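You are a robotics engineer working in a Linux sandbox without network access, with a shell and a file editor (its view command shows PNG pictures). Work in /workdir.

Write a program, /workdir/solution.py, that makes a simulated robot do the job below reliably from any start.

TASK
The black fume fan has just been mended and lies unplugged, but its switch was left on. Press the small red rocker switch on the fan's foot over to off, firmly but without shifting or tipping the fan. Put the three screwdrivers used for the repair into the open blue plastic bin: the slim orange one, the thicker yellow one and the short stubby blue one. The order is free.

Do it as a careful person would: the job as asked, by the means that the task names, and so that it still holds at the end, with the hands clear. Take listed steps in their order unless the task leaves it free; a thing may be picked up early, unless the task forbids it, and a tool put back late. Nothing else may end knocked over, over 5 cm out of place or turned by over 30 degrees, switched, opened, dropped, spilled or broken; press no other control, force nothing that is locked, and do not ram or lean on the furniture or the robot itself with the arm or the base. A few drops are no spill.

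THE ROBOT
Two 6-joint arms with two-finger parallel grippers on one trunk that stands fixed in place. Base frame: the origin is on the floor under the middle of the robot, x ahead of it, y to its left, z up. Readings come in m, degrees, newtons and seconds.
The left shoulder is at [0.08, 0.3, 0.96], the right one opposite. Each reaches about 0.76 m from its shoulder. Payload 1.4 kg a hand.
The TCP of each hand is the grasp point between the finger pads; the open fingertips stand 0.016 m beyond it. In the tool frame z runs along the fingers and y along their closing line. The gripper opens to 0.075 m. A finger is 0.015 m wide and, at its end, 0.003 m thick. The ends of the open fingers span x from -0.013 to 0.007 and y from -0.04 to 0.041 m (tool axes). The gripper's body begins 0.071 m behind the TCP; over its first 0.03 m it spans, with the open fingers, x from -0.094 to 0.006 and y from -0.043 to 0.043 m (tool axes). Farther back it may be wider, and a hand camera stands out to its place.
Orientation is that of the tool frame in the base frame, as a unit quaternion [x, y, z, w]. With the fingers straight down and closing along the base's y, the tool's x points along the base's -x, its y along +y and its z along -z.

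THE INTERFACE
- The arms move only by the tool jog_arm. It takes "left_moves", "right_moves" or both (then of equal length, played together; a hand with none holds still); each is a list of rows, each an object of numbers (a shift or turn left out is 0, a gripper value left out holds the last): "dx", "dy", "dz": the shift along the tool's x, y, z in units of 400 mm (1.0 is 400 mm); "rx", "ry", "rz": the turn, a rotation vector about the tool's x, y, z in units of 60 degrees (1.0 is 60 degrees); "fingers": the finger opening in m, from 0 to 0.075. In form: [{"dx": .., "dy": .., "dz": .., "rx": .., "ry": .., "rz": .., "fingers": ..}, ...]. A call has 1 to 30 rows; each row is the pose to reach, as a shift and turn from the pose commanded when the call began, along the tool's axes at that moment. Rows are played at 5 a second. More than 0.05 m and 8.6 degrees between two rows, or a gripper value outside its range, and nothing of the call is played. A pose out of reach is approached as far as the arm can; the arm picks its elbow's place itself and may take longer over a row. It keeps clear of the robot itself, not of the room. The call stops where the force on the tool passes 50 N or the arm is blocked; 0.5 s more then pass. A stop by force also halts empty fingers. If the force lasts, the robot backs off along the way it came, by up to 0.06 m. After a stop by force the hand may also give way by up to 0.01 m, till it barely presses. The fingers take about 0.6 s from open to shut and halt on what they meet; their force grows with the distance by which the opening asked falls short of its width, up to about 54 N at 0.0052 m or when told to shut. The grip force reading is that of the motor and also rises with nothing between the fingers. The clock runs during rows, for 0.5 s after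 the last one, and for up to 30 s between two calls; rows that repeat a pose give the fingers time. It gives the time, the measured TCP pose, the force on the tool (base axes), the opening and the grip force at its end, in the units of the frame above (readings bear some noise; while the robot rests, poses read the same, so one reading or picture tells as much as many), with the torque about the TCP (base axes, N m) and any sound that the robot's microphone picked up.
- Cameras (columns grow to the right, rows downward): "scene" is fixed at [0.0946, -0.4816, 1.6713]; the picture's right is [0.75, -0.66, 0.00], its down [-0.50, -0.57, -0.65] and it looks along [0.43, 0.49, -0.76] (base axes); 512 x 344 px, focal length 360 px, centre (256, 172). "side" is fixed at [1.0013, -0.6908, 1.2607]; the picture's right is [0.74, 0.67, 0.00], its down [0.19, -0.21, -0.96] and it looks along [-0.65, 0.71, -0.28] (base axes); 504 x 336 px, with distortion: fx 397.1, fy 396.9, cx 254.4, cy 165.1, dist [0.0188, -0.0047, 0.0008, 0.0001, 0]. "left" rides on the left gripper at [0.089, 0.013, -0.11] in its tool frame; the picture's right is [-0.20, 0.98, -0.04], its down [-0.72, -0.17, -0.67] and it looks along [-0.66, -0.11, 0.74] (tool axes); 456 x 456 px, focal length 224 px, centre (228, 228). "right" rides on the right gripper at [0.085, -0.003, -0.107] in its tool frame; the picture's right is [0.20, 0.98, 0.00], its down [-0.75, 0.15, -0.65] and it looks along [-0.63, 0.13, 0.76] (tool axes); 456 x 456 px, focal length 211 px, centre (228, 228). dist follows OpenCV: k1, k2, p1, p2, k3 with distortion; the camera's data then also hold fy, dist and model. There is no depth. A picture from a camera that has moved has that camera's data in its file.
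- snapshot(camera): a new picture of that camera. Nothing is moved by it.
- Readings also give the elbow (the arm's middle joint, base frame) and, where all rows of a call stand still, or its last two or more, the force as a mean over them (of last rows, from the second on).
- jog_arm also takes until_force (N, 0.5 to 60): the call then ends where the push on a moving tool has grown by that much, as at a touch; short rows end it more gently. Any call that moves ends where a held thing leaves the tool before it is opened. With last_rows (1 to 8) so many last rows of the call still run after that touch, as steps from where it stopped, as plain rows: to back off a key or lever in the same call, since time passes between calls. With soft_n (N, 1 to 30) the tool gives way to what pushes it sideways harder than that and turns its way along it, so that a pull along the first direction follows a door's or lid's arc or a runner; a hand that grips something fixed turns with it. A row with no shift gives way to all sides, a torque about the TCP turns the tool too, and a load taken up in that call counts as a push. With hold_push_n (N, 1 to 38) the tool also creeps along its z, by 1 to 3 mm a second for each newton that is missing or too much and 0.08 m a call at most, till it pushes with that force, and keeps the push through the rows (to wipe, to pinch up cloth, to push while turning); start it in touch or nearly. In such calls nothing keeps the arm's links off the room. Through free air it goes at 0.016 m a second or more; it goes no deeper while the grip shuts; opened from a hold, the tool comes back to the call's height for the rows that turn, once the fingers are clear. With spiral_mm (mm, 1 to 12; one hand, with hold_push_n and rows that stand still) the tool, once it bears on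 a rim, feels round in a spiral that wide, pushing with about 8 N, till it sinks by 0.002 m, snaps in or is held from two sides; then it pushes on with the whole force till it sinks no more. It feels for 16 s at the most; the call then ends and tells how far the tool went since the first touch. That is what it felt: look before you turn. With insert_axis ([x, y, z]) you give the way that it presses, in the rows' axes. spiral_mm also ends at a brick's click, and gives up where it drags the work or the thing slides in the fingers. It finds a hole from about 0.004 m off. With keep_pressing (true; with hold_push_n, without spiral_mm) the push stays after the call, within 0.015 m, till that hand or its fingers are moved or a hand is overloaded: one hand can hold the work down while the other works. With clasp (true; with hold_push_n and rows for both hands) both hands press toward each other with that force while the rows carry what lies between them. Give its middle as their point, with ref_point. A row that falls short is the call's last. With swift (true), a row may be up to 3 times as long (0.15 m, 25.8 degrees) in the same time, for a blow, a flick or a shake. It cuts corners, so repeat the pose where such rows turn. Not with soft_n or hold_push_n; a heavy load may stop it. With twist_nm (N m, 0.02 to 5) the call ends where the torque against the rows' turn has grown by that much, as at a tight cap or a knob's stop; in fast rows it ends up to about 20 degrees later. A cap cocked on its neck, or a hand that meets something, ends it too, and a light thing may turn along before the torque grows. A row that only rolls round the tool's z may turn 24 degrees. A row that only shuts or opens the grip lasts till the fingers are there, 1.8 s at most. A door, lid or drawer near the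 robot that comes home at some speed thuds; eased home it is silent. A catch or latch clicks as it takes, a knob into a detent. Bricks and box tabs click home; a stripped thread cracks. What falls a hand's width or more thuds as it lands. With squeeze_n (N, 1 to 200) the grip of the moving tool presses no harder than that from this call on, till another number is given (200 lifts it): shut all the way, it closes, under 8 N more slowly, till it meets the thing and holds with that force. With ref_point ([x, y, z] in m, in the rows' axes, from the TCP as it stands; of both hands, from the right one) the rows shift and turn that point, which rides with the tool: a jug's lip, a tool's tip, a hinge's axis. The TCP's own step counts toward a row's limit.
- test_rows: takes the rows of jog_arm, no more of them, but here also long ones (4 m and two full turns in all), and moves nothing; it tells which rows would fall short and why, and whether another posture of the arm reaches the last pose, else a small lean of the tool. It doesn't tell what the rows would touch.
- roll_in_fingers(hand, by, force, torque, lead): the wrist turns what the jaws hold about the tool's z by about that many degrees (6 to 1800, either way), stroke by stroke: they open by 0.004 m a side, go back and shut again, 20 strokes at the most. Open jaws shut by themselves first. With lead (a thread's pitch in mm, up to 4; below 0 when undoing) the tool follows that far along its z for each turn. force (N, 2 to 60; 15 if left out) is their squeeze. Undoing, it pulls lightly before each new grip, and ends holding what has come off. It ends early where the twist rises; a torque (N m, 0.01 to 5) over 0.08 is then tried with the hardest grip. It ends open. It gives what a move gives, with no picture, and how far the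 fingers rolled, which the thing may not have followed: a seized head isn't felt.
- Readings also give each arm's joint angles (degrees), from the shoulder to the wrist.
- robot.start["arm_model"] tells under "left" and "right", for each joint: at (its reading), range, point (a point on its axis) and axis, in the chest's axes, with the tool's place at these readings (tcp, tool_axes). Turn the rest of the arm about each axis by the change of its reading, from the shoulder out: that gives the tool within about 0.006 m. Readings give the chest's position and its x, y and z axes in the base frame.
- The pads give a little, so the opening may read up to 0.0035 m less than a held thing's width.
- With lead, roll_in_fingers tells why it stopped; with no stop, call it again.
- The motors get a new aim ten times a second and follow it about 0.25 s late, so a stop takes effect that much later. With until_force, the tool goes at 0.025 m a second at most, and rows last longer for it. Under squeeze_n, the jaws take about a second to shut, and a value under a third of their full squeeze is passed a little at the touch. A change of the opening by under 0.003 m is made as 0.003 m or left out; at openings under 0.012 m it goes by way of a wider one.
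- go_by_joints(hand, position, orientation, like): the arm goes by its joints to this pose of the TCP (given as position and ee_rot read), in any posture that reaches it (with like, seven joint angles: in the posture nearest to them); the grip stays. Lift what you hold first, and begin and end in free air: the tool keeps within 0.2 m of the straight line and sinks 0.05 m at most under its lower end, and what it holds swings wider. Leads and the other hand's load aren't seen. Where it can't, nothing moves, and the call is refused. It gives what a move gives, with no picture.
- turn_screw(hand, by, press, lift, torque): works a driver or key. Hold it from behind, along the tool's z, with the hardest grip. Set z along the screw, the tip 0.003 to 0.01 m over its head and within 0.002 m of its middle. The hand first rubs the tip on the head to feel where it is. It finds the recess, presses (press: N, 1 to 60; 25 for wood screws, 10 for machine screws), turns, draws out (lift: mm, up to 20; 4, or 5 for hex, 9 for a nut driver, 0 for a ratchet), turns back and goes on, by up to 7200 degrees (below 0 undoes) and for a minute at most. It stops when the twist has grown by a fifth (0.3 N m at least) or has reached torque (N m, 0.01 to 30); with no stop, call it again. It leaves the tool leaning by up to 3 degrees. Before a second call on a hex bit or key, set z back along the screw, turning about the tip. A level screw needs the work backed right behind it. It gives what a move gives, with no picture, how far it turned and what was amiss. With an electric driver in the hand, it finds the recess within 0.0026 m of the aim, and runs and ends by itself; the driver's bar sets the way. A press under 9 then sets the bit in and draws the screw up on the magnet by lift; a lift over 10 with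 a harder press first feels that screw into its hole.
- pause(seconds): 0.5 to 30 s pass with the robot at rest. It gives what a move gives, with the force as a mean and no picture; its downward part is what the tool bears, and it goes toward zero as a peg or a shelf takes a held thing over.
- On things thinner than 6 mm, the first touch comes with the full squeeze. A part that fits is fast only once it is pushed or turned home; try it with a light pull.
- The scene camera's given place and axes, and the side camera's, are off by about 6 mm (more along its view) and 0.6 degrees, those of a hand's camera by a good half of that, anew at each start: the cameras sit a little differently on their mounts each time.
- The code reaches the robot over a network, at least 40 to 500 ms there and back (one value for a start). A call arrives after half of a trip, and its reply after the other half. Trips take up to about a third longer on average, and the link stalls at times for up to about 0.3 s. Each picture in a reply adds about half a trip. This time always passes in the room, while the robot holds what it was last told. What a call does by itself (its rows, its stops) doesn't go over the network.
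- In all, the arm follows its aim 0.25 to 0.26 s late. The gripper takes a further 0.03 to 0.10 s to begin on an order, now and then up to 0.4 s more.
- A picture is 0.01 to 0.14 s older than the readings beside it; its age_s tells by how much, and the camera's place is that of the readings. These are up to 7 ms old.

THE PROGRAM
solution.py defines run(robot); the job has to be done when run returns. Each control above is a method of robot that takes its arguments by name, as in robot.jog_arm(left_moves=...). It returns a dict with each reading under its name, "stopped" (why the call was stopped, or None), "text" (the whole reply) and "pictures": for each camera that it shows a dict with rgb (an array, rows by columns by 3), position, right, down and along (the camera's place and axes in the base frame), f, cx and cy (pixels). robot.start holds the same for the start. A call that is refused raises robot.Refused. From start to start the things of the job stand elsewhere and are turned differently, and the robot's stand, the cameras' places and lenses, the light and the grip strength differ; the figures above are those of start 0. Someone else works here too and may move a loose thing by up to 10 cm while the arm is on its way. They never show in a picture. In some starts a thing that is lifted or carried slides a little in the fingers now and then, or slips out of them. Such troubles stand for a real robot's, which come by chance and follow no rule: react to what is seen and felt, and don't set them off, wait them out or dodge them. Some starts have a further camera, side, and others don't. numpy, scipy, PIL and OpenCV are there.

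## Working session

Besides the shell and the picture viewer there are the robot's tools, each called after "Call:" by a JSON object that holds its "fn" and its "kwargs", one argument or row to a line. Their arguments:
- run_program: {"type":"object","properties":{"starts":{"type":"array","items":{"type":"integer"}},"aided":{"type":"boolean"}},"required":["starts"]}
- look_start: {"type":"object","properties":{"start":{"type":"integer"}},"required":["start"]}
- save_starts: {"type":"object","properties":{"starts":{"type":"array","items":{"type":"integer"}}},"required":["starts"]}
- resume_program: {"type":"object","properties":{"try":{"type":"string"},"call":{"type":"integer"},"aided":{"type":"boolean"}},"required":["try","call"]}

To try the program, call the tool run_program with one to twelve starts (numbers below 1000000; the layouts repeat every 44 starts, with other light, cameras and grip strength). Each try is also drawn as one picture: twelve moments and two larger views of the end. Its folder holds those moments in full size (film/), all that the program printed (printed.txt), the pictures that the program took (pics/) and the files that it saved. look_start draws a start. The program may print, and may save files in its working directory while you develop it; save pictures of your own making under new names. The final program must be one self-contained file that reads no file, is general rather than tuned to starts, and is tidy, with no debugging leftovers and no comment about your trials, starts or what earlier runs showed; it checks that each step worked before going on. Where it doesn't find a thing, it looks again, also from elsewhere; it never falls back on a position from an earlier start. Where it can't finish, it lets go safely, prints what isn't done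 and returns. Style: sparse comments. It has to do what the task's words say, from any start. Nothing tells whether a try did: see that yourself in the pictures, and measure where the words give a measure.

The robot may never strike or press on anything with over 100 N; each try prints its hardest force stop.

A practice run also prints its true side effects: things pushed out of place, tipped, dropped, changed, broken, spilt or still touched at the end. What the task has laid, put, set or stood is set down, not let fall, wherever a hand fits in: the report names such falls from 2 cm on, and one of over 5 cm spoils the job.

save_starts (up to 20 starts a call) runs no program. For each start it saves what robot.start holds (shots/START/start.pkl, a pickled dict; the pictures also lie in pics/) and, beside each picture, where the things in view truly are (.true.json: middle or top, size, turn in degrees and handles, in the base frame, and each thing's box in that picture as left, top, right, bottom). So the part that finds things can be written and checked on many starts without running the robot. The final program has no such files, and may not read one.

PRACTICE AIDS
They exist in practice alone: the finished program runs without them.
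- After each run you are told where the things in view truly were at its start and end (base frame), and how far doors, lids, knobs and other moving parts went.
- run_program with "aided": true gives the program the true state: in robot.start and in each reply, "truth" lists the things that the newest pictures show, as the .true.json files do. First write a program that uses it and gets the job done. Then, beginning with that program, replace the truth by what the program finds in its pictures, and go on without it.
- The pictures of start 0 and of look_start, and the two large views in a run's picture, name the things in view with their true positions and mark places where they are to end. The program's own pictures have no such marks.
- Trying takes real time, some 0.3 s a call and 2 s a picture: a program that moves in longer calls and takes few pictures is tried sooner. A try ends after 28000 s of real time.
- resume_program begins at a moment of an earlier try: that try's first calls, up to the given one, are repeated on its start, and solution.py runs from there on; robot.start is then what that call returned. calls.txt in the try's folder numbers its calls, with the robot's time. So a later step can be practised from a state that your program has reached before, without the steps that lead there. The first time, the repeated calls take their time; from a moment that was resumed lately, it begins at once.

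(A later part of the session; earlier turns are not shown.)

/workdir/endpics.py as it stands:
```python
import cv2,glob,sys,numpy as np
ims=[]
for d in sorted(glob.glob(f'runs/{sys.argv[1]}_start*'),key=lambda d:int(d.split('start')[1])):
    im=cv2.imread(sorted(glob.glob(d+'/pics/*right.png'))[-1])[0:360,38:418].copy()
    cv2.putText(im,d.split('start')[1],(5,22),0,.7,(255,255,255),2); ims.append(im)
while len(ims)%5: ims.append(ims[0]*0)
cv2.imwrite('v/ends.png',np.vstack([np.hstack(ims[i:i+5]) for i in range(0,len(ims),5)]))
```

Call:
{"fn": "run_program", "kwargs": {
  "starts": [44001,48405,52809,57213,61618,66022,70427,74832,79237,83642]
}}

```text
start 44001: the program ran to its end; ended at 611 s after 247 calls; force stops 0; side effects: none; picture: runs/046_start44001/film.png
truly, at the start (base frame, m): fume fan switch middle [0.517, 0.278, 0.883], turned to 12.0 degrees (shut -12.0, open 12.0); fume fan middle [0.543, 0.335, 0.933], turned -79.0 degrees; flat screwdriver middle [0.666, 0.081, 0.863], turned 75.0 degrees; knob bin middle [0.599, -0.205, 0.918], turned 161.0 degrees; stubby screwdriver middle [0.567, 0.038, 0.871], turned 85.0 degrees; cross-head screwdriver middle [0.683, -0.017, 0.87], turned 5.0 degrees; skirted knob middle [0.56, -0.209, 0.867], turned 177.0 degrees; dome knob middle [0.595, -0.222, 0.869], turned 130.0 degrees; dome knob middle [0.578, -0.165, 0.869], turned 36.0 degrees; barrel knob middle [0.606, -0.183, 0.866], turned -11.0 degrees; barrel knob middle [0.627, -0.225, 0.866], turned 83.0 degrees; barrel knob middle [0.593, -0.125, 0.866], turned -105.0 degrees; skirted knob middle [0.64, -0.193, 0.867], turned -58.0 degrees; skirted knob middle [0.619, -0.139, 0.867], turned -152.0 degrees; dome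 knob middle [0.655, -0.158, 0.869], turned 161.0 degrees; fan rotor middle [0.543, 0.335, 0.94], turned to -0.0 degrees (shut 0.0, open 360.0)
truly, at the end (base frame, m): fume fan switch middle [0.518, 0.279, 0.883], turned to -12.0 degrees (shut -12.0, open 12.0); fume fan middle [0.543, 0.335, 0.933], turned -79.0 degrees; flat screwdriver middle [0.622, -0.188, 0.879], turned -100.0 degrees; knob bin middle [0.599, -0.205, 0.918], turned 161.0 degrees; stubby screwdriver middle [0.595, -0.254, 0.875], turned 71.0 degrees; cross-head screwdriver middle [0.616, -0.216, 0.874], turned 97.0 degrees; fan rotor middle [0.543, 0.335, 0.94], turned to -0.0 degrees (shut 0.0, open 360.0); fume fan cord middle [0.602, 0.39, 0.921]; skirted knob middle [0.56, -0.209, 0.867], turned 177.0 degrees; fume fan plug middle [0.62, 0.415, 0.875], turned -79.0 degrees; dome knob middle [0.594, -0.222, 0.869], turned 130.0 degrees; dome knob middle [0.578, -0.165, 0.869], turned 36.0 degrees; barrel knob middle [0.606, -0.183, 0.866], turned -11.0 degrees
truly, parts that move: fume fan switch turns from -12 (shut) to 12 (open) degrees: 12 at the start, -12 to 12 on the way, -12 at the end; fan rotor turns from 0 (shut) to 360 (open) degrees: -0 at the start, -0 to -0 on the way, -0 at the end

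start 48405: the program ran to its end; ended at 555 s after 241 calls; force stops 0; side effects: none; picture: runs/046_start48405/film.png
truly, at the start (base frame, m): fume fan middle [0.648, 0.163, 0.919], turned -90.0 degrees; flat screwdriver middle [0.671, -0.038, 0.857], turned 7.0 degrees; knob bin middle [0.562, -0.308, 0.908], turned -83.0 degrees; stubby screwdriver middle [0.53, -0.051, 0.866], turned -66.0 degrees; cross-head screwdriver middle [0.673, -0.139, 0.864], turned 0.0 degrees; skirted knob middle [0.496, -0.32, 0.86], turned -36.0 degrees; dome knob middle [0.498, -0.279, 0.863], turned -83.0 degrees; skirted knob middle [0.534, -0.277, 0.86], turned 58.0 degrees; barrel knob middle [0.541, -0.312, 0.859], turned 105.0 degrees; barrel knob middle [0.568, -0.275, 0.859], turned -161.0 degrees; fume fan plug middle [0.651, 0.284, 0.867], turned -93.0 degrees; dome knob middle [0.579, -0.305, 0.863], turned -114.0 degrees; fan rotor middle [0.648, 0.163, 0.925], turned to -0.0 degrees (shut 0.0, open 360.0); fume fan cord middle [0.701, 0.228, 0.903]; roll of copper tape middle [0.789, 0.119, 0.876], turned -121.0 degrees
truly, at the end (base frame, m): fume fan switch middle [0.616, 0.118, 0.874], turned to -12.0 degrees (shut -12.0, open 12.0); fume fan middle [0.648, 0.163, 0.919], turned -90.0 degrees; flat screwdriver middle [0.555, -0.293, 0.876], turned 4.0 degrees; knob bin middle [0.562, -0.309, 0.908], turned -83.0 degrees; stubby screwdriver middle [0.599, -0.29, 0.87], turned -169.0 degrees; cross-head screwdriver middle [0.552, -0.329, 0.868], turned -177.0 degrees; skirted knob middle [0.498, -0.323, 0.86], turned -37.0 degrees; dome knob middle [0.497, -0.279, 0.863], turned -83.0 degrees; dome knob middle [0.537, -0.347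, 0.863], turned 152.0 degrees; barrel knob middle [0.541, -0.314, 0.859], turned 103.0 degrees; skirted knob middle [0.534, -0.277, 0.86], turned 58.0 degrees; barrel knob middle [0.567, -0.275, 0.859], turned -161.0 degrees; dome knob middle [0.578, -0.305, 0.863], turned -116.0 degrees; skirted knob middle [0.583, -0.358, 0.86], turned -68.0 degrees
truly, parts that move: fan rotor turns from 0 (shut) to 360 (open) degrees: -0 at the start, -0 to -0 on the way, -0 at the end; fume fan switch turns from -12 (shut) to 12 (open) degrees: 12 at the start, -12 to 12 on the way, -12 at the end; range dial turns from 0 (shut) to 240 (open) degrees: 0 at the start, 0 to 0 on the way, 0 at the end

start 52809: the program ran to its end; ended at 461 s after 177 calls; force stops 0; side effects: none; picture: runs/046_start52809/film.png
truly, at the start (base frame, m): fume fan middle [0.58, 0.203, 0.835], turned -94.0 degrees; flat screwdriver middle [0.572, -0.037, 0.771], turned -71.0 degrees; knob bin middle [0.638, -0.344, 0.821], turned -156.0 degrees; stubby screwdriver middle [0.649, 0.021, 0.78], turned 176.0 degrees; cross-head screwdriver middle [0.708, -0.075, 0.777], turned 6.0 degrees; fan rotor middle [0.579, 0.203, 0.841], turned to 0.0 degrees (shut 0.0, open 360.0); barrel knob middle [0.578, -0.29, 0.774], turned -62.0 degrees; dome knob middle [0.596, -0.329, 0.777], turned 79.0 degrees; skirted knob middle [0.606, -0.282, 0.775], turned -109.0 degrees; fume fan plug middle [0.619, 0.357, 0.784], turned -57.0 degrees; fume fan cord middle [0.632, 0.264, 0.791]; skirted knob middle [0.613, -0.373, 0.775], turned -140.0 degrees; barrel knob middle [0.627, -0.324, 0.774], turned 32.0 degrees; dome knob middle [0.645, -0.271, 0.777], turned -156.0 degrees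; dome knob middle [0.647, -0.36, 0.777], turned 173.0 degrees; skirted knob middle [0.658, -0.307, 0.775], turned -15.0 degrees
truly, at the end (base frame, m): fume fan switch middle [0.544, 0.159, 0.789], turned to -12.0 degrees (shut -12.0, open 12.0); fume fan middle [0.58, 0.203, 0.835], turned -94.0 degrees; flat screwdriver middle [0.666, -0.315, 0.795], turned 109.0 degrees; knob bin middle [0.638, -0.344, 0.821], turned -156.0 degrees; stubby screwdriver middle [0.674, -0.37, 0.784], turned 111.0 degrees; cross-head screwdriver middle [0.655, -0.327, 0.787], turned -54.0 degrees; fan rotor middle [0.579, 0.203, 0.841], turned to -0.0 degrees (shut 0.0, open 360.0)
truly, parts that move: fan rotor turns from 0 (shut) to 360 (open) degrees: 0 at the start, 0 to 0 on the way, -0 at the end; fume fan switch turns from -12 (shut) to 12 (open) degrees: 12 at the start, -12 to 12 on the way, -12 at the end

start 57213: the program ran to its end; ended at 387 s after 184 calls; force stops 0; side effects: none; picture: runs/046_start57213/film.png
truly, at the start (base frame, m): fume fan switch middle [0.607, 0.051, 0.858], turned to 12.0 degrees (shut -12.0, open 12.0); fume fan middle [0.648, 0.096, 0.908], turned -96.0 degrees; flat screwdriver middle [0.518, -0.06, 0.838], turned 167.0 degrees; knob bin middle [0.498, -0.376, 0.891], turned -24.0 degrees; stubby screwdriver middle [0.504, 0.017, 0.846], turned -132.0 degrees; cross-head screwdriver middle [0.638, -0.197, 0.845], turned -6.0 degrees; skirted knob middle [0.457, -0.385, 0.841], turned 117.0 degrees; barrel knob middle [0.472, -0.354, 0.841], turned -102.0 degrees; dome knob middle [0.439, -0.418, 0.843], turned -24.0 degrees; dome knob middle [0.503, -0.359, 0.843], turned -55.0 degrees;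 barrel knob middle [0.49, -0.397, 0.841], turned 164.0 degrees; skirted knob middle [0.474, -0.44, 0.841], turned 23.0 degrees; barrel knob middle [0.498, -0.455, 0.841], turned 70.0 degrees; fume fan plug middle [0.679, 0.219, 0.852], turned -96.0 degrees; fume fan cord middle [0.687, 0.168, 0.878]; fan rotor middle [0.648, 0.096, 0.915], turned to -0.0 degrees (shut 0.0, open 360.0)
truly, at the end (base frame, m): fume fan switch middle [0.608, 0.051, 0.858], turned to -12.0 degrees (shut -12.0, open 12.0); fume fan middle [0.648, 0.096, 0.908], turned -96.0 degrees; flat screwdriver middle [0.508, -0.376, 0.842], turned -124.0 degrees; knob bin middle [0.498, -0.376, 0.891], turned -24.0 degrees; stubby screwdriver middle [0.507, -0.321, 0.85], turned -120.0 degrees; cross-head screwdriver middle [0.52, -0.391, 0.849], turned 56.0 degrees; skirted knob middle [0.439, -0.382, 0.841], turned 118.0 degrees; dome knob middle [0.439, -0.418, 0.843], turned -24.0 degrees; skirted knob middle [0.448, -0.443, 0.841], turned 12.0 degrees; barrel knob middle [0.472, -0.354, 0.841], turned -102.0 degrees; barrel knob middle [0.473, -0.379, 0.841], turned 162.0 degrees; dome knob middle [0.499, -0.357, 0.843], turned -55.0 degrees
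truly, parts that move: fume fan switch turns from -12 (shut) to 12 (open) degrees: 12 at the start, -12 to 12 on the way, -12 at the end; fan rotor turns from 0 (shut) to 360 (open) degrees: -0 at the start, -0 to -0 on the way, -0 at the end; range dial turns from 0 (shut) to 240 (open) degrees: 0 at the start, 0 to 0 on the way, 0 at the end

start 61618: the program ran to its end; ended at 535 s after 213 calls; force stops 0; side effects: none; picture: runs/046_start61618/film.png
truly, at the start (base frame, m): fume fan switch middle [0.526, 0.155, 0.779], turned to 12.0 degrees (shut -12.0, open 12.0); fume fan middle [0.562, 0.202, 0.825], turned -94.0 degrees; flat screwdriver middle [0.705, 0.051, 0.761], turned -9.0 degrees; knob bin middle [0.503, -0.375, 0.808], turned 77.0 degrees; stubby screwdriver middle [0.558, 0.081, 0.77], turned 163.0 degrees; cross-head screwdriver middle [0.615, -0.123, 0.764], turned -3.0 degrees; skirted knob middle [0.494, -0.337, 0.764], turned 93.0 degrees; dome knob middle [0.485, -0.373, 0.766], turned 46.0 degrees; barrel knob middle [0.486, -0.405, 0.763], turned -1.0 degrees; dome knob middle [0.541, -0.35, 0.766], turned -48.0 degrees; barrel knob middle [0.526, -0.379, 0.763], turned -95.0 degrees; fan rotor middle [0.562, 0.202, 0.832], turned to -0.0 degrees (shut 0.0, open 360.0); skirted knob middle [0.521, -0.415, 0.764], turned -142.0 degrees; skirted knob middle [0.573, -0.387, 0.764], turned 124.0 degrees; barrel knob middle [0.584, -0.36, 0.763], turned 171.0 degrees; fume fan plug middle [0.627, 0.305, 0.775], turned -93.0 degrees
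truly, at the end (base frame, m): fume fan switch middle [0.527, 0.155, 0.779], turned to -12.0 degrees (shut -12.0, open 12.0); fume fan middle [0.562, 0.202, 0.825], turned -94.0 degrees; flat screwdriver middle [0.499, -0.377, 0.777], turned 173.0 degrees; knob bin middle [0.503, -0.375, 0.808], turned 77.0 degrees; stubby screwdriver middle [0.467, -0.348, 0.773], turned -12.0 degrees; cross-head screwdriver middle [0.492, -0.389, 0.77], turned -4.0 degrees; dome knob middle [0.485, -0.37, 0.766], turned 46.0 degrees; barrel knob middle [0.488, -0.41, 0.763], turned 0.0 degrees; skirted knob middle [0.494, -0.337, 0.764], turned 93.0 degrees; fan rotor middle [0.562, 0.202, 0.832], turned to -0.0 degrees (shut 0.0, open 360.0); barrel knob middle [0.526, -0.379, 0.763], turned -95.0 degrees; skirted knob middle [0.521, -0.415, 0.764], turned -142.0 degrees; dome knob middle [0.541, -0.35, 0.766], turned -48.0 degrees; dome knob middle [0.558, -0.426, 0.766], turned 77.0 degrees
truly, parts that move: fume fan switch turns from -12 (shut) to 12 (open) degrees: 12 at the start, -12 to 12 on the way, -12 at the end; fan rotor turns from 0 (shut) to 360 (open) degrees: -0 at the start, -0 to -0 on the way, -0 at the end; range dial turns from 0 (shut) to 240 (open) degrees: 0 at the start, 0 to 0 on the way, 0 at the end

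start 66022: the program ran to its end; ended at 336 s after 157 calls; force stops 0; side effects: none; picture: runs/046_start66022/film.png
truly, at the start (base frame, m): fume fan switch middle [0.51, 0.13, 0.767], turned to 12.0 degrees (shut -12.0, open 12.0); fume fan middle [0.547, 0.172, 0.813], turned -95.0 degrees; flat screwdriver middle [0.463, -0.004, 0.748], turned 110.0 degrees; knob bin middle [0.492, -0.356, 0.795], turned 55.0 degrees; stubby screwdriver middle [0.573, -0.048, 0.757], turned 32.0 degrees; cross-head screwdriver middle [0.619, -0.116, 0.754], turned -3.0 degrees; dome knob middle [0.477, -0.347, 0.754], turned 24.0 degrees; skirted knob middle [0.498, -0.319, 0.752], turned 71.0 degrees; barrel knob middle [0.466, -0.376, 0.751], turned -23.0 degrees; barrel knob middle [0.51, -0.368, 0.751], turned -117.0 degrees; skirted knob middle [0.493, -0.397, 0.752], turned -164.0 degrees; dome knob middle [0.534, -0.347, 0.754], turned -70.0 degrees; dome knob middle [0.522, -0.42, 0.754], turned 55.0 degrees; barrel knob middle [0.568, -0.371, 0.751], turned 149.0 degrees; fume fan cord middle [0.631, 0.259, 0.783]; fume fan plug middle [0.629, 0.286, 0.757], turned -103.0 degrees
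truly, at the end (base frame, m): fume fan switch middle [0.51, 0.13, 0.767], turned to -12.0 degrees (shut -12.0, open 12.0); fume fan middle [0.547, 0.172, 0.813], turned -95.0 degrees; flat screwdriver middle [0.498, -0.386, 0.763], turned 155.0 degrees; knob bin middle [0.492, -0.356, 0.795], turned 55.0 degrees; stubby screwdriver middle [0.446, -0.354, 0.763], turned -37.0 degrees; cross-head screwdriver middle [0.508, -0.342, 0.757], turned -32.0 degrees; barrel knob middle [0.464, -0.379, 0.751], turned -22.0 degrees; dome knob middle [0.473, -0.355, 0.754], turned 30.0 degrees; skirted knob middle [0.493, -0.397, 0.752], turned -164.0 degrees; skirted knob middle [0.505, -0.319, 0.752], turned 90.0 degrees; barrel knob middle [0.51, -0.368, 0.751], turned -117.0 degrees; dome knob middle [0.521, -0.421, 0.754], turned 55.0 degrees; dome knob middle [0.535, -0.347, 0.754], turned -70.0 degrees; fan rotor middle [0.547, 0.172, 0.819], turned to -0.1 degrees (shut 0.0, open 360.0); skirted knob middle [0.549, -0.391, 0.752], turned 102.0 degrees
truly, parts that move: fume fan switch turns from -12 (shut) to 12 (open) degrees: 12 at the start, -12 to 12 on the way, -12 at the end; fan rotor turns from 0 (shut) to 360 (open) degrees: -0.1 at the start, -0.1 to -0.1 on the way, -0.1 at the end; range dial turns from 0 (shut) to 240 (open) degrees: 0 at the start, 0 to 0 on the way, 0 at the end

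start 70427: the program ran to its end; ended at 427 s after 178 calls; force stops 0; side effects: none; picture: runs/046_start70427/film.png
truly, at the start (base frame, m): fume fan switch middle [0.566, 0.112, 0.882], turned to 12.0 degrees (shut -12.0, open 12.0); fume fan middle [0.594, 0.164, 0.928], turned -85.0 degrees; flat screwdriver middle [0.486, -0.079, 0.864], turned 106.0 degrees; knob bin middle [0.526, -0.41, 0.917], turned 102.0 degrees; stubby screwdriver middle [0.566, 0.025, 0.873], turned -176.0 degrees; cross-head screwdriver middle [0.624, -0.107, 0.871], turned -2.0 degrees; fume fan plug middle [0.596, 0.282, 0.874], turned -79.0 degrees; skirted knob middle [0.504, -0.38, 0.868], turned 118.0 degrees; dome knob middle [0.51, -0.416, 0.872], turned 71.0 degrees; fume fan cord middle [0.633, 0.248, 0.909]; fan rotor middle [0.594, 0.164, 0.934], turned to 0.0 degrees (shut 0.0, open 360.0); dome knob middle [0.548, -0.373, 0.872], turned -23.0 degrees; barrel knob middle [0.524, -0.444, 0.868], turned 24.0 degrees; barrel knob middle [0.547, -0.405, 0.868], turned -70.0 degrees; skirted knob middle [0.557, -0.439, 0.868], turned -117.0 degrees; barrel knob middle [0.589, -0.365, 0.868], turned -164.0 degrees
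truly, at the end (base frame, m): fume fan switch middle [0.567, 0.112, 0.882], turned to -12.0 degrees (shut -12.0, open 12.0); fume fan middle [0.594, 0.164, 0.928], turned -85.0 degrees; flat screwdriver middle [0.533, -0.414, 0.886], turned 168.0 degrees; knob bin middle [0.526, -0.41, 0.917], turned 102.0 degrees; stubby screwdriver middle [0.565, -0.396, 0.877], turned -178.0 degrees; cross-head screwdriver middle [0.53, -0.431, 0.875], turned 11.0 degrees; skirted knob middle [0.504, -0.38, 0.868], turned 118.0 degrees; dome knob middle [0.511, -0.404, 0.872], turned 69.0 degrees; dome knob middle [0.548, -0.373, 0.872], turned -23.0 degrees; barrel knob middle [0.548, -0.411, 0.868], turned -72.0 degrees; skirted knob middle [0.559, -0.437, 0.868], turned -117.0 degrees; barrel knob middle [0.587, -0.346, 0.868], turned -166.0 degrees; fume fan plug middle [0.596, 0.282, 0.874], turned -79.0 degrees; skirted knob middle [0.609, -0.419, 0.868], turned 139.0 degrees; fan rotor middle [0.594, 0.164, 0.934], turned to 0.0 degrees (shut 0.0, open 360.0); fume fan cord middle [0.633, 0.248, 0.909]
truly, parts that move: fume fan switch turns from -12 (shut) to 12 (open) degrees: 12 at the start, -12 to 12 on the way, -12 at the end; fan rotor turns from 0 (shut) to 360 (open) degrees: 0 at the start, 0 to 0 on the way, 0 at the end

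start 74832: the program ran to its end; ended at 736 s after 287 calls; force stops 0; side effects: none; picture: runs/046_start74832/film.png
truly, at the start (base frame, m): fume fan middle [0.594, 0.179, 0.865], turned -94.0 degrees; flat screwdriver middle [0.706, 0.01, 0.799], turned 84.0 degrees; knob bin middle [0.508, -0.362, 0.845], turned 29.0 degrees; stubby screwdriver middle [0.451, 0.063, 0.807], turned -100.0 degrees; cross-head screwdriver middle [0.64, -0.127, 0.805], turned -4.0 degrees; barrel knob middle [0.476, -0.368, 0.801], turned -49.0 degrees; dome knob middle [0.498, -0.348, 0.804], turned -2.0 degrees; skirted knob middle [0.491, -0.398, 0.801], turned 170.0 degrees; fan rotor middle [0.594, 0.179, 0.872], turned to 0.0 degrees (shut 0.0, open 360.0); skirted knob middle [0.53, -0.332, 0.801], turned 45.0 degrees; barrel knob middle [0.519, -0.38, 0.801], turned -143.0 degrees; dome knob middle [0.549, -0.372, 0.804], turned -96.0 degrees; fume fan cord middle [0.653, 0.244, 0.837]; fume fan plug middle [0.659, 0.288, 0.811], turned -94.0 degrees; skirted knob middle [0.542, -0.417, 0.801], turned 76.0 degrees; barrel knob middle [0.568, -0.407, 0.801], turned 123.0 degrees
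truly, at the end (base frame, m): fume fan switch middle [0.557, 0.135, 0.817], turned to -12.0 degrees (shut -12.0, open 12.0); fume fan middle [0.594, 0.179, 0.865], turned -94.0 degrees; flat screwdriver middle [0.503, -0.373, 0.813], turned 109.0 degrees; knob bin middle [0.508, -0.362, 0.845], turned 29.0 degrees; stubby screwdriver middle [0.477, -0.341, 0.81], turned -62.0 degrees; cross-head screwdriver middle [0.529, -0.358, 0.809], turned -64.0 degrees; barrel knob middle [0.476, -0.368, 0.801], turned -49.0 degrees; skirted knob middle [0.491, -0.398, 0.801], turned 170.0 degrees; dome knob middle [0.499, -0.348, 0.804], turned -2.0 degrees; barrel knob middle [0.525, -0.374, 0.801], turned -137.0 degrees; dome knob middle [0.549, -0.372, 0.804], turned -96.0 degrees; skirted knob middle [0.546, -0.411, 0.801], turned 66.0 degrees; skirted knob middle [0.551, -0.344, 0.801], turned 61.0 degrees; barrel knob middle [0.585, -0.401, 0.801], turned 116.0 degrees; fan rotor middle [0.594, 0.179, 0.872], turned to -0.0 degrees (shut 0.0, open 360.0)
truly, parts that move: fan rotor turns from 0 (shut) to 360 (open) degrees: 0 at the start, 0 to 0 on the way, -0 at the end; fume fan switch turns from -12 (shut) to 12 (open) degrees: 12 at the start, -12 to 12 on the way, -12 at the end; range dial turns from 0 (shut) to 240 (open) degrees: 0 at the start, 0 to 0 on the way, 0 at the end

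start 79237: the program ran to its end; ended at 521 s after 228 calls; force stops 0; side effects: none; picture: runs/046_start79237/film.png
truly, at the start (base frame, m): fume fan switch middle [0.597, 0.127, 0.841], turned to 12.0 degrees (shut -12.0, open 12.0); fume fan middle [0.617, 0.183, 0.89], turned -73.0 degrees; flat screwdriver middle [0.696, 0.023, 0.821], turned -28.0 degrees; knob bin middle [0.577, -0.375, 0.873], turned 165.0 degrees; stubby screwdriver middle [0.541, 0.045, 0.829], turned 94.0 degrees; cross-head screwdriver middle [0.657, -0.101, 0.828], turned -2.0 degrees; dome knob middle [0.553, -0.338, 0.828], turned 40.0 degrees; skirted knob middle [0.539, -0.382, 0.824], turned -179.0 degrees; barrel knob middle [0.564, -0.298, 0.824], turned -101.0 degrees; barrel knob middle [0.582, -0.354, 0.824], turned -7.0 degrees; skirted knob middle [0.591, -0.309, 0.824], turned -148.0 degrees; fan rotor middle [0.617, 0.183, 0.897], turned to -0.0 degrees (shut 0.0, open 360.0); fume fan plug middle [0.659, 0.298, 0.835], turned -91.0 degrees; fume fan cord middle [0.665, 0.244, 0.857]; red test lead middle [0.793, -0.197, 0.857]; roll of copper tape middle [0.777, 0.14, 0.839], turned -59.0 degrees
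truly, at the end (base frame, m): fume fan switch middle [0.598, 0.128, 0.841], turned to -12.0 degrees (shut -12.0, open 12.0); fume fan middle [0.617, 0.183, 0.89], turned -73.0 degrees; flat screwdriver middle [0.575, -0.379, 0.843], turned -98.0 degrees; knob bin middle [0.576, -0.375, 0.873], turned 165.0 degrees; stubby screwdriver middle [0.586, -0.409, 0.833], turned 78.0 degrees; cross-head screwdriver middle [0.614, -0.378, 0.832], turned -87.0 degrees; skirted knob middle [0.537, -0.381, 0.824], turned -179.0 degrees; dome knob middle [0.551, -0.338, 0.828], turned 40.0 degrees; barrel knob middle [0.561, -0.297, 0.824], turned -101.0 degrees; barrel knob middle [0.579, -0.353, 0.824], turned -7.0 degrees; skirted knob middle [0.582, -0.309, 0.824], turned -147.0 degrees; fan rotor middle [0.617, 0.183, 0.897], turned to -0.0 degrees (shut 0.0, open 360.0)
truly, parts that move: fume fan switch turns from -12 (shut) to 12 (open) degrees: 12 at the start, -12 to 12 on the way, -12 at the end; fan rotor turns from 0 (shut) to 360 (open) degrees: -0 at the start, -0 to -0 on the way, -0 at the end; range dial turns from 0 (shut) to 240 (open) degrees: 0 at the start, 0 to 0 on the way, 0 at the end

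start 83642: the program ran to its end; ended at 488 s after 232 calls; force stops 0; side effects: none; picture: runs/046_start83642/film.png
truly, at the start (base frame, m): fume fan switch middle [0.531, 0.2, 0.892], turned to 12.0 degrees (shut -12.0, open 12.0); fume fan middle [0.552, 0.253, 0.938], turned -76.0 degrees; flat screwdriver middle [0.583, 0.028, 0.874], turned -175.0 degrees; knob bin middle [0.449, -0.179, 0.931], turned -177.0 degrees; stubby screwdriver middle [0.501, 0.093, 0.883], turned 154.0 degrees; cross-head screwdriver middle [0.6, -0.037, 0.882], turned -5.0 degrees; fan rotor middle [0.552, 0.253, 0.944], turned to -0.0 degrees (shut 0.0, open 360.0); fume fan cord middle [0.602, 0.367, 0.904]; fume fan plug middle [0.623, 0.394, 0.887], turned -95.0 degrees; barrel knob middle [0.481, -0.188, 0.878], turned 105.0 degrees; barrel knob middle [0.447, -0.155, 0.878], turned 11.0 degrees; skirted knob middle [0.481, -0.151, 0.878], turned -36.0 degrees; skirted knob middle [0.442, -0.107, 0.878], turned -130.0 degrees; dome knob middle [0.482, -0.111, 0.88], turned -177.0 degrees; roll of copper tape middle [0.722, 0.191, 0.893], turned -89.0 degrees
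truly, at the end (base frame, m): fume fan switch middle [0.531, 0.2, 0.892], turned to -12.0 degrees (shut -12.0, open 12.0); fume fan middle [0.552, 0.253, 0.938], turned -76.0 degrees; flat screwdriver middle [0.433, -0.17, 0.878], turned 77.0 degrees; knob bin middle [0.449, -0.179, 0.931], turned -177.0 degrees; stubby screwdriver middle [0.467, -0.215, 0.887], turned 87.0 degrees; cross-head screwdriver middle [0.465, -0.166, 0.893], turned -87.0 degrees; dome knob middle [0.455, -0.198, 0.88], turned 151.0 degrees; fan rotor middle [0.552, 0.253, 0.944], turned to -0.0 degrees (shut 0.0, open 360.0); barrel knob middle [0.484, -0.188, 0.878], turned 105.0 degrees; skirted knob middle [0.481, -0.151, 0.878], turned -36.0 degrees; fume fan cord middle [0.602, 0.367, 0.904]; dome knob middle [0.499, -0.112, 0.88], turned -176.0 degrees; fume fan plug middle [0.623, 0.394, 0.887], turned -95.0 degrees
truly, parts that move: fume fan switch turns from -12 (shut) to 12 (open) degrees: 12 at the start, -12 to 12 on the way, -12 at the end; fan rotor turns from 0 (shut) to 360 (open) degrees: -0 at the start, -0 to -0 on the way, -0 at the end; range dial turns from 0 (shut) to 240 (open) degrees: 0 at the start, 0 to 0 on the way, 0 at the end
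```

```bash
cd /workdir && cmp solution.py final_046.py && cmp solution.py runs/046_start44001/solution.py && wc -c runs/046_*/printed.txt | tail -1 && python endpics.py 046
```

```text
0 total
```

View /workdir/v/ends.png

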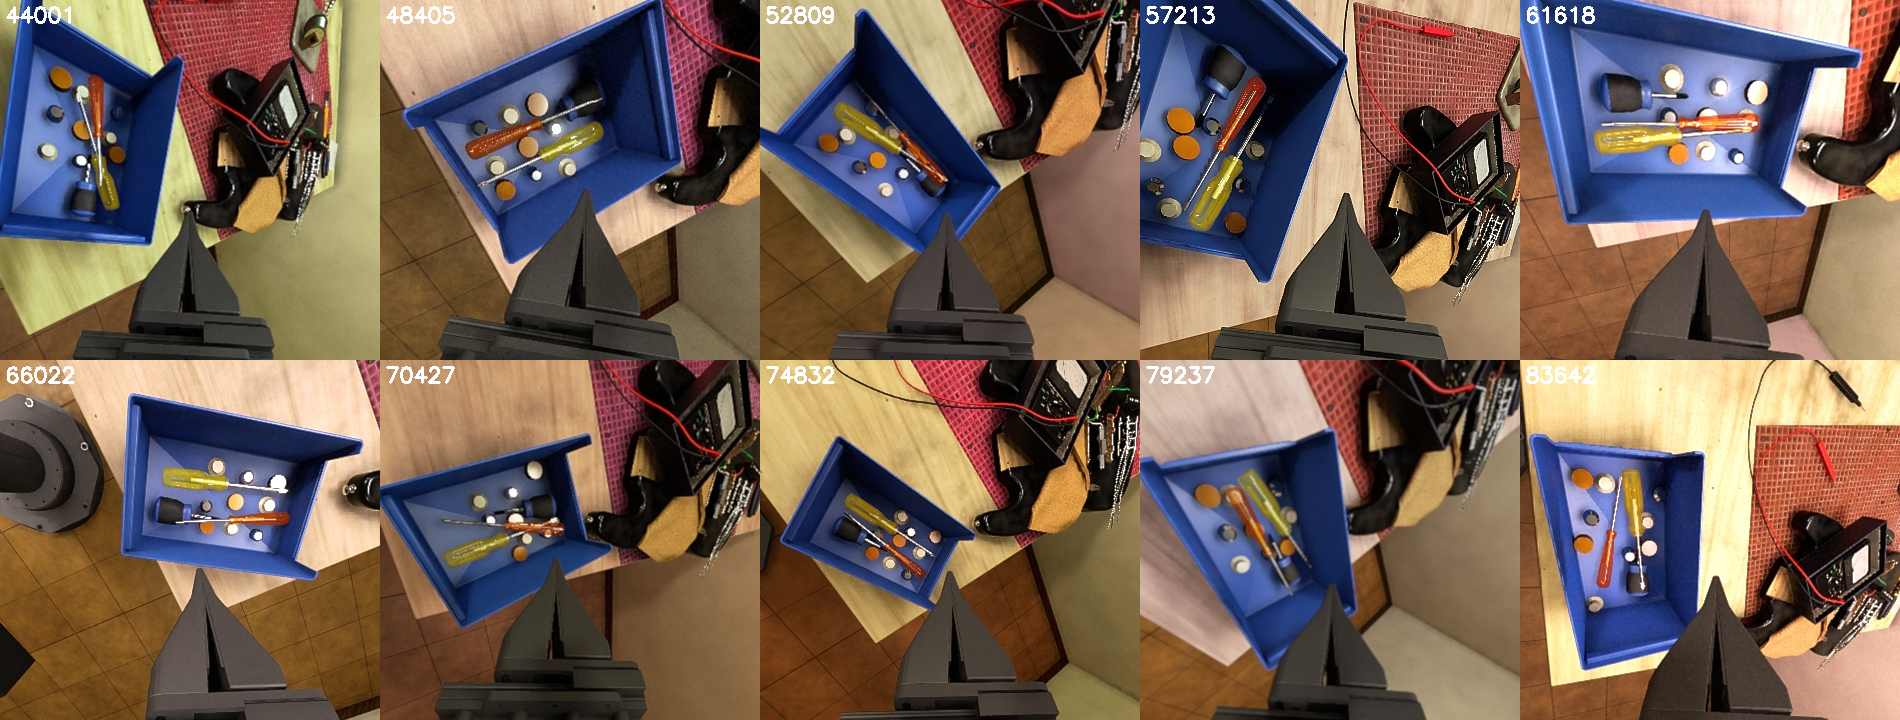

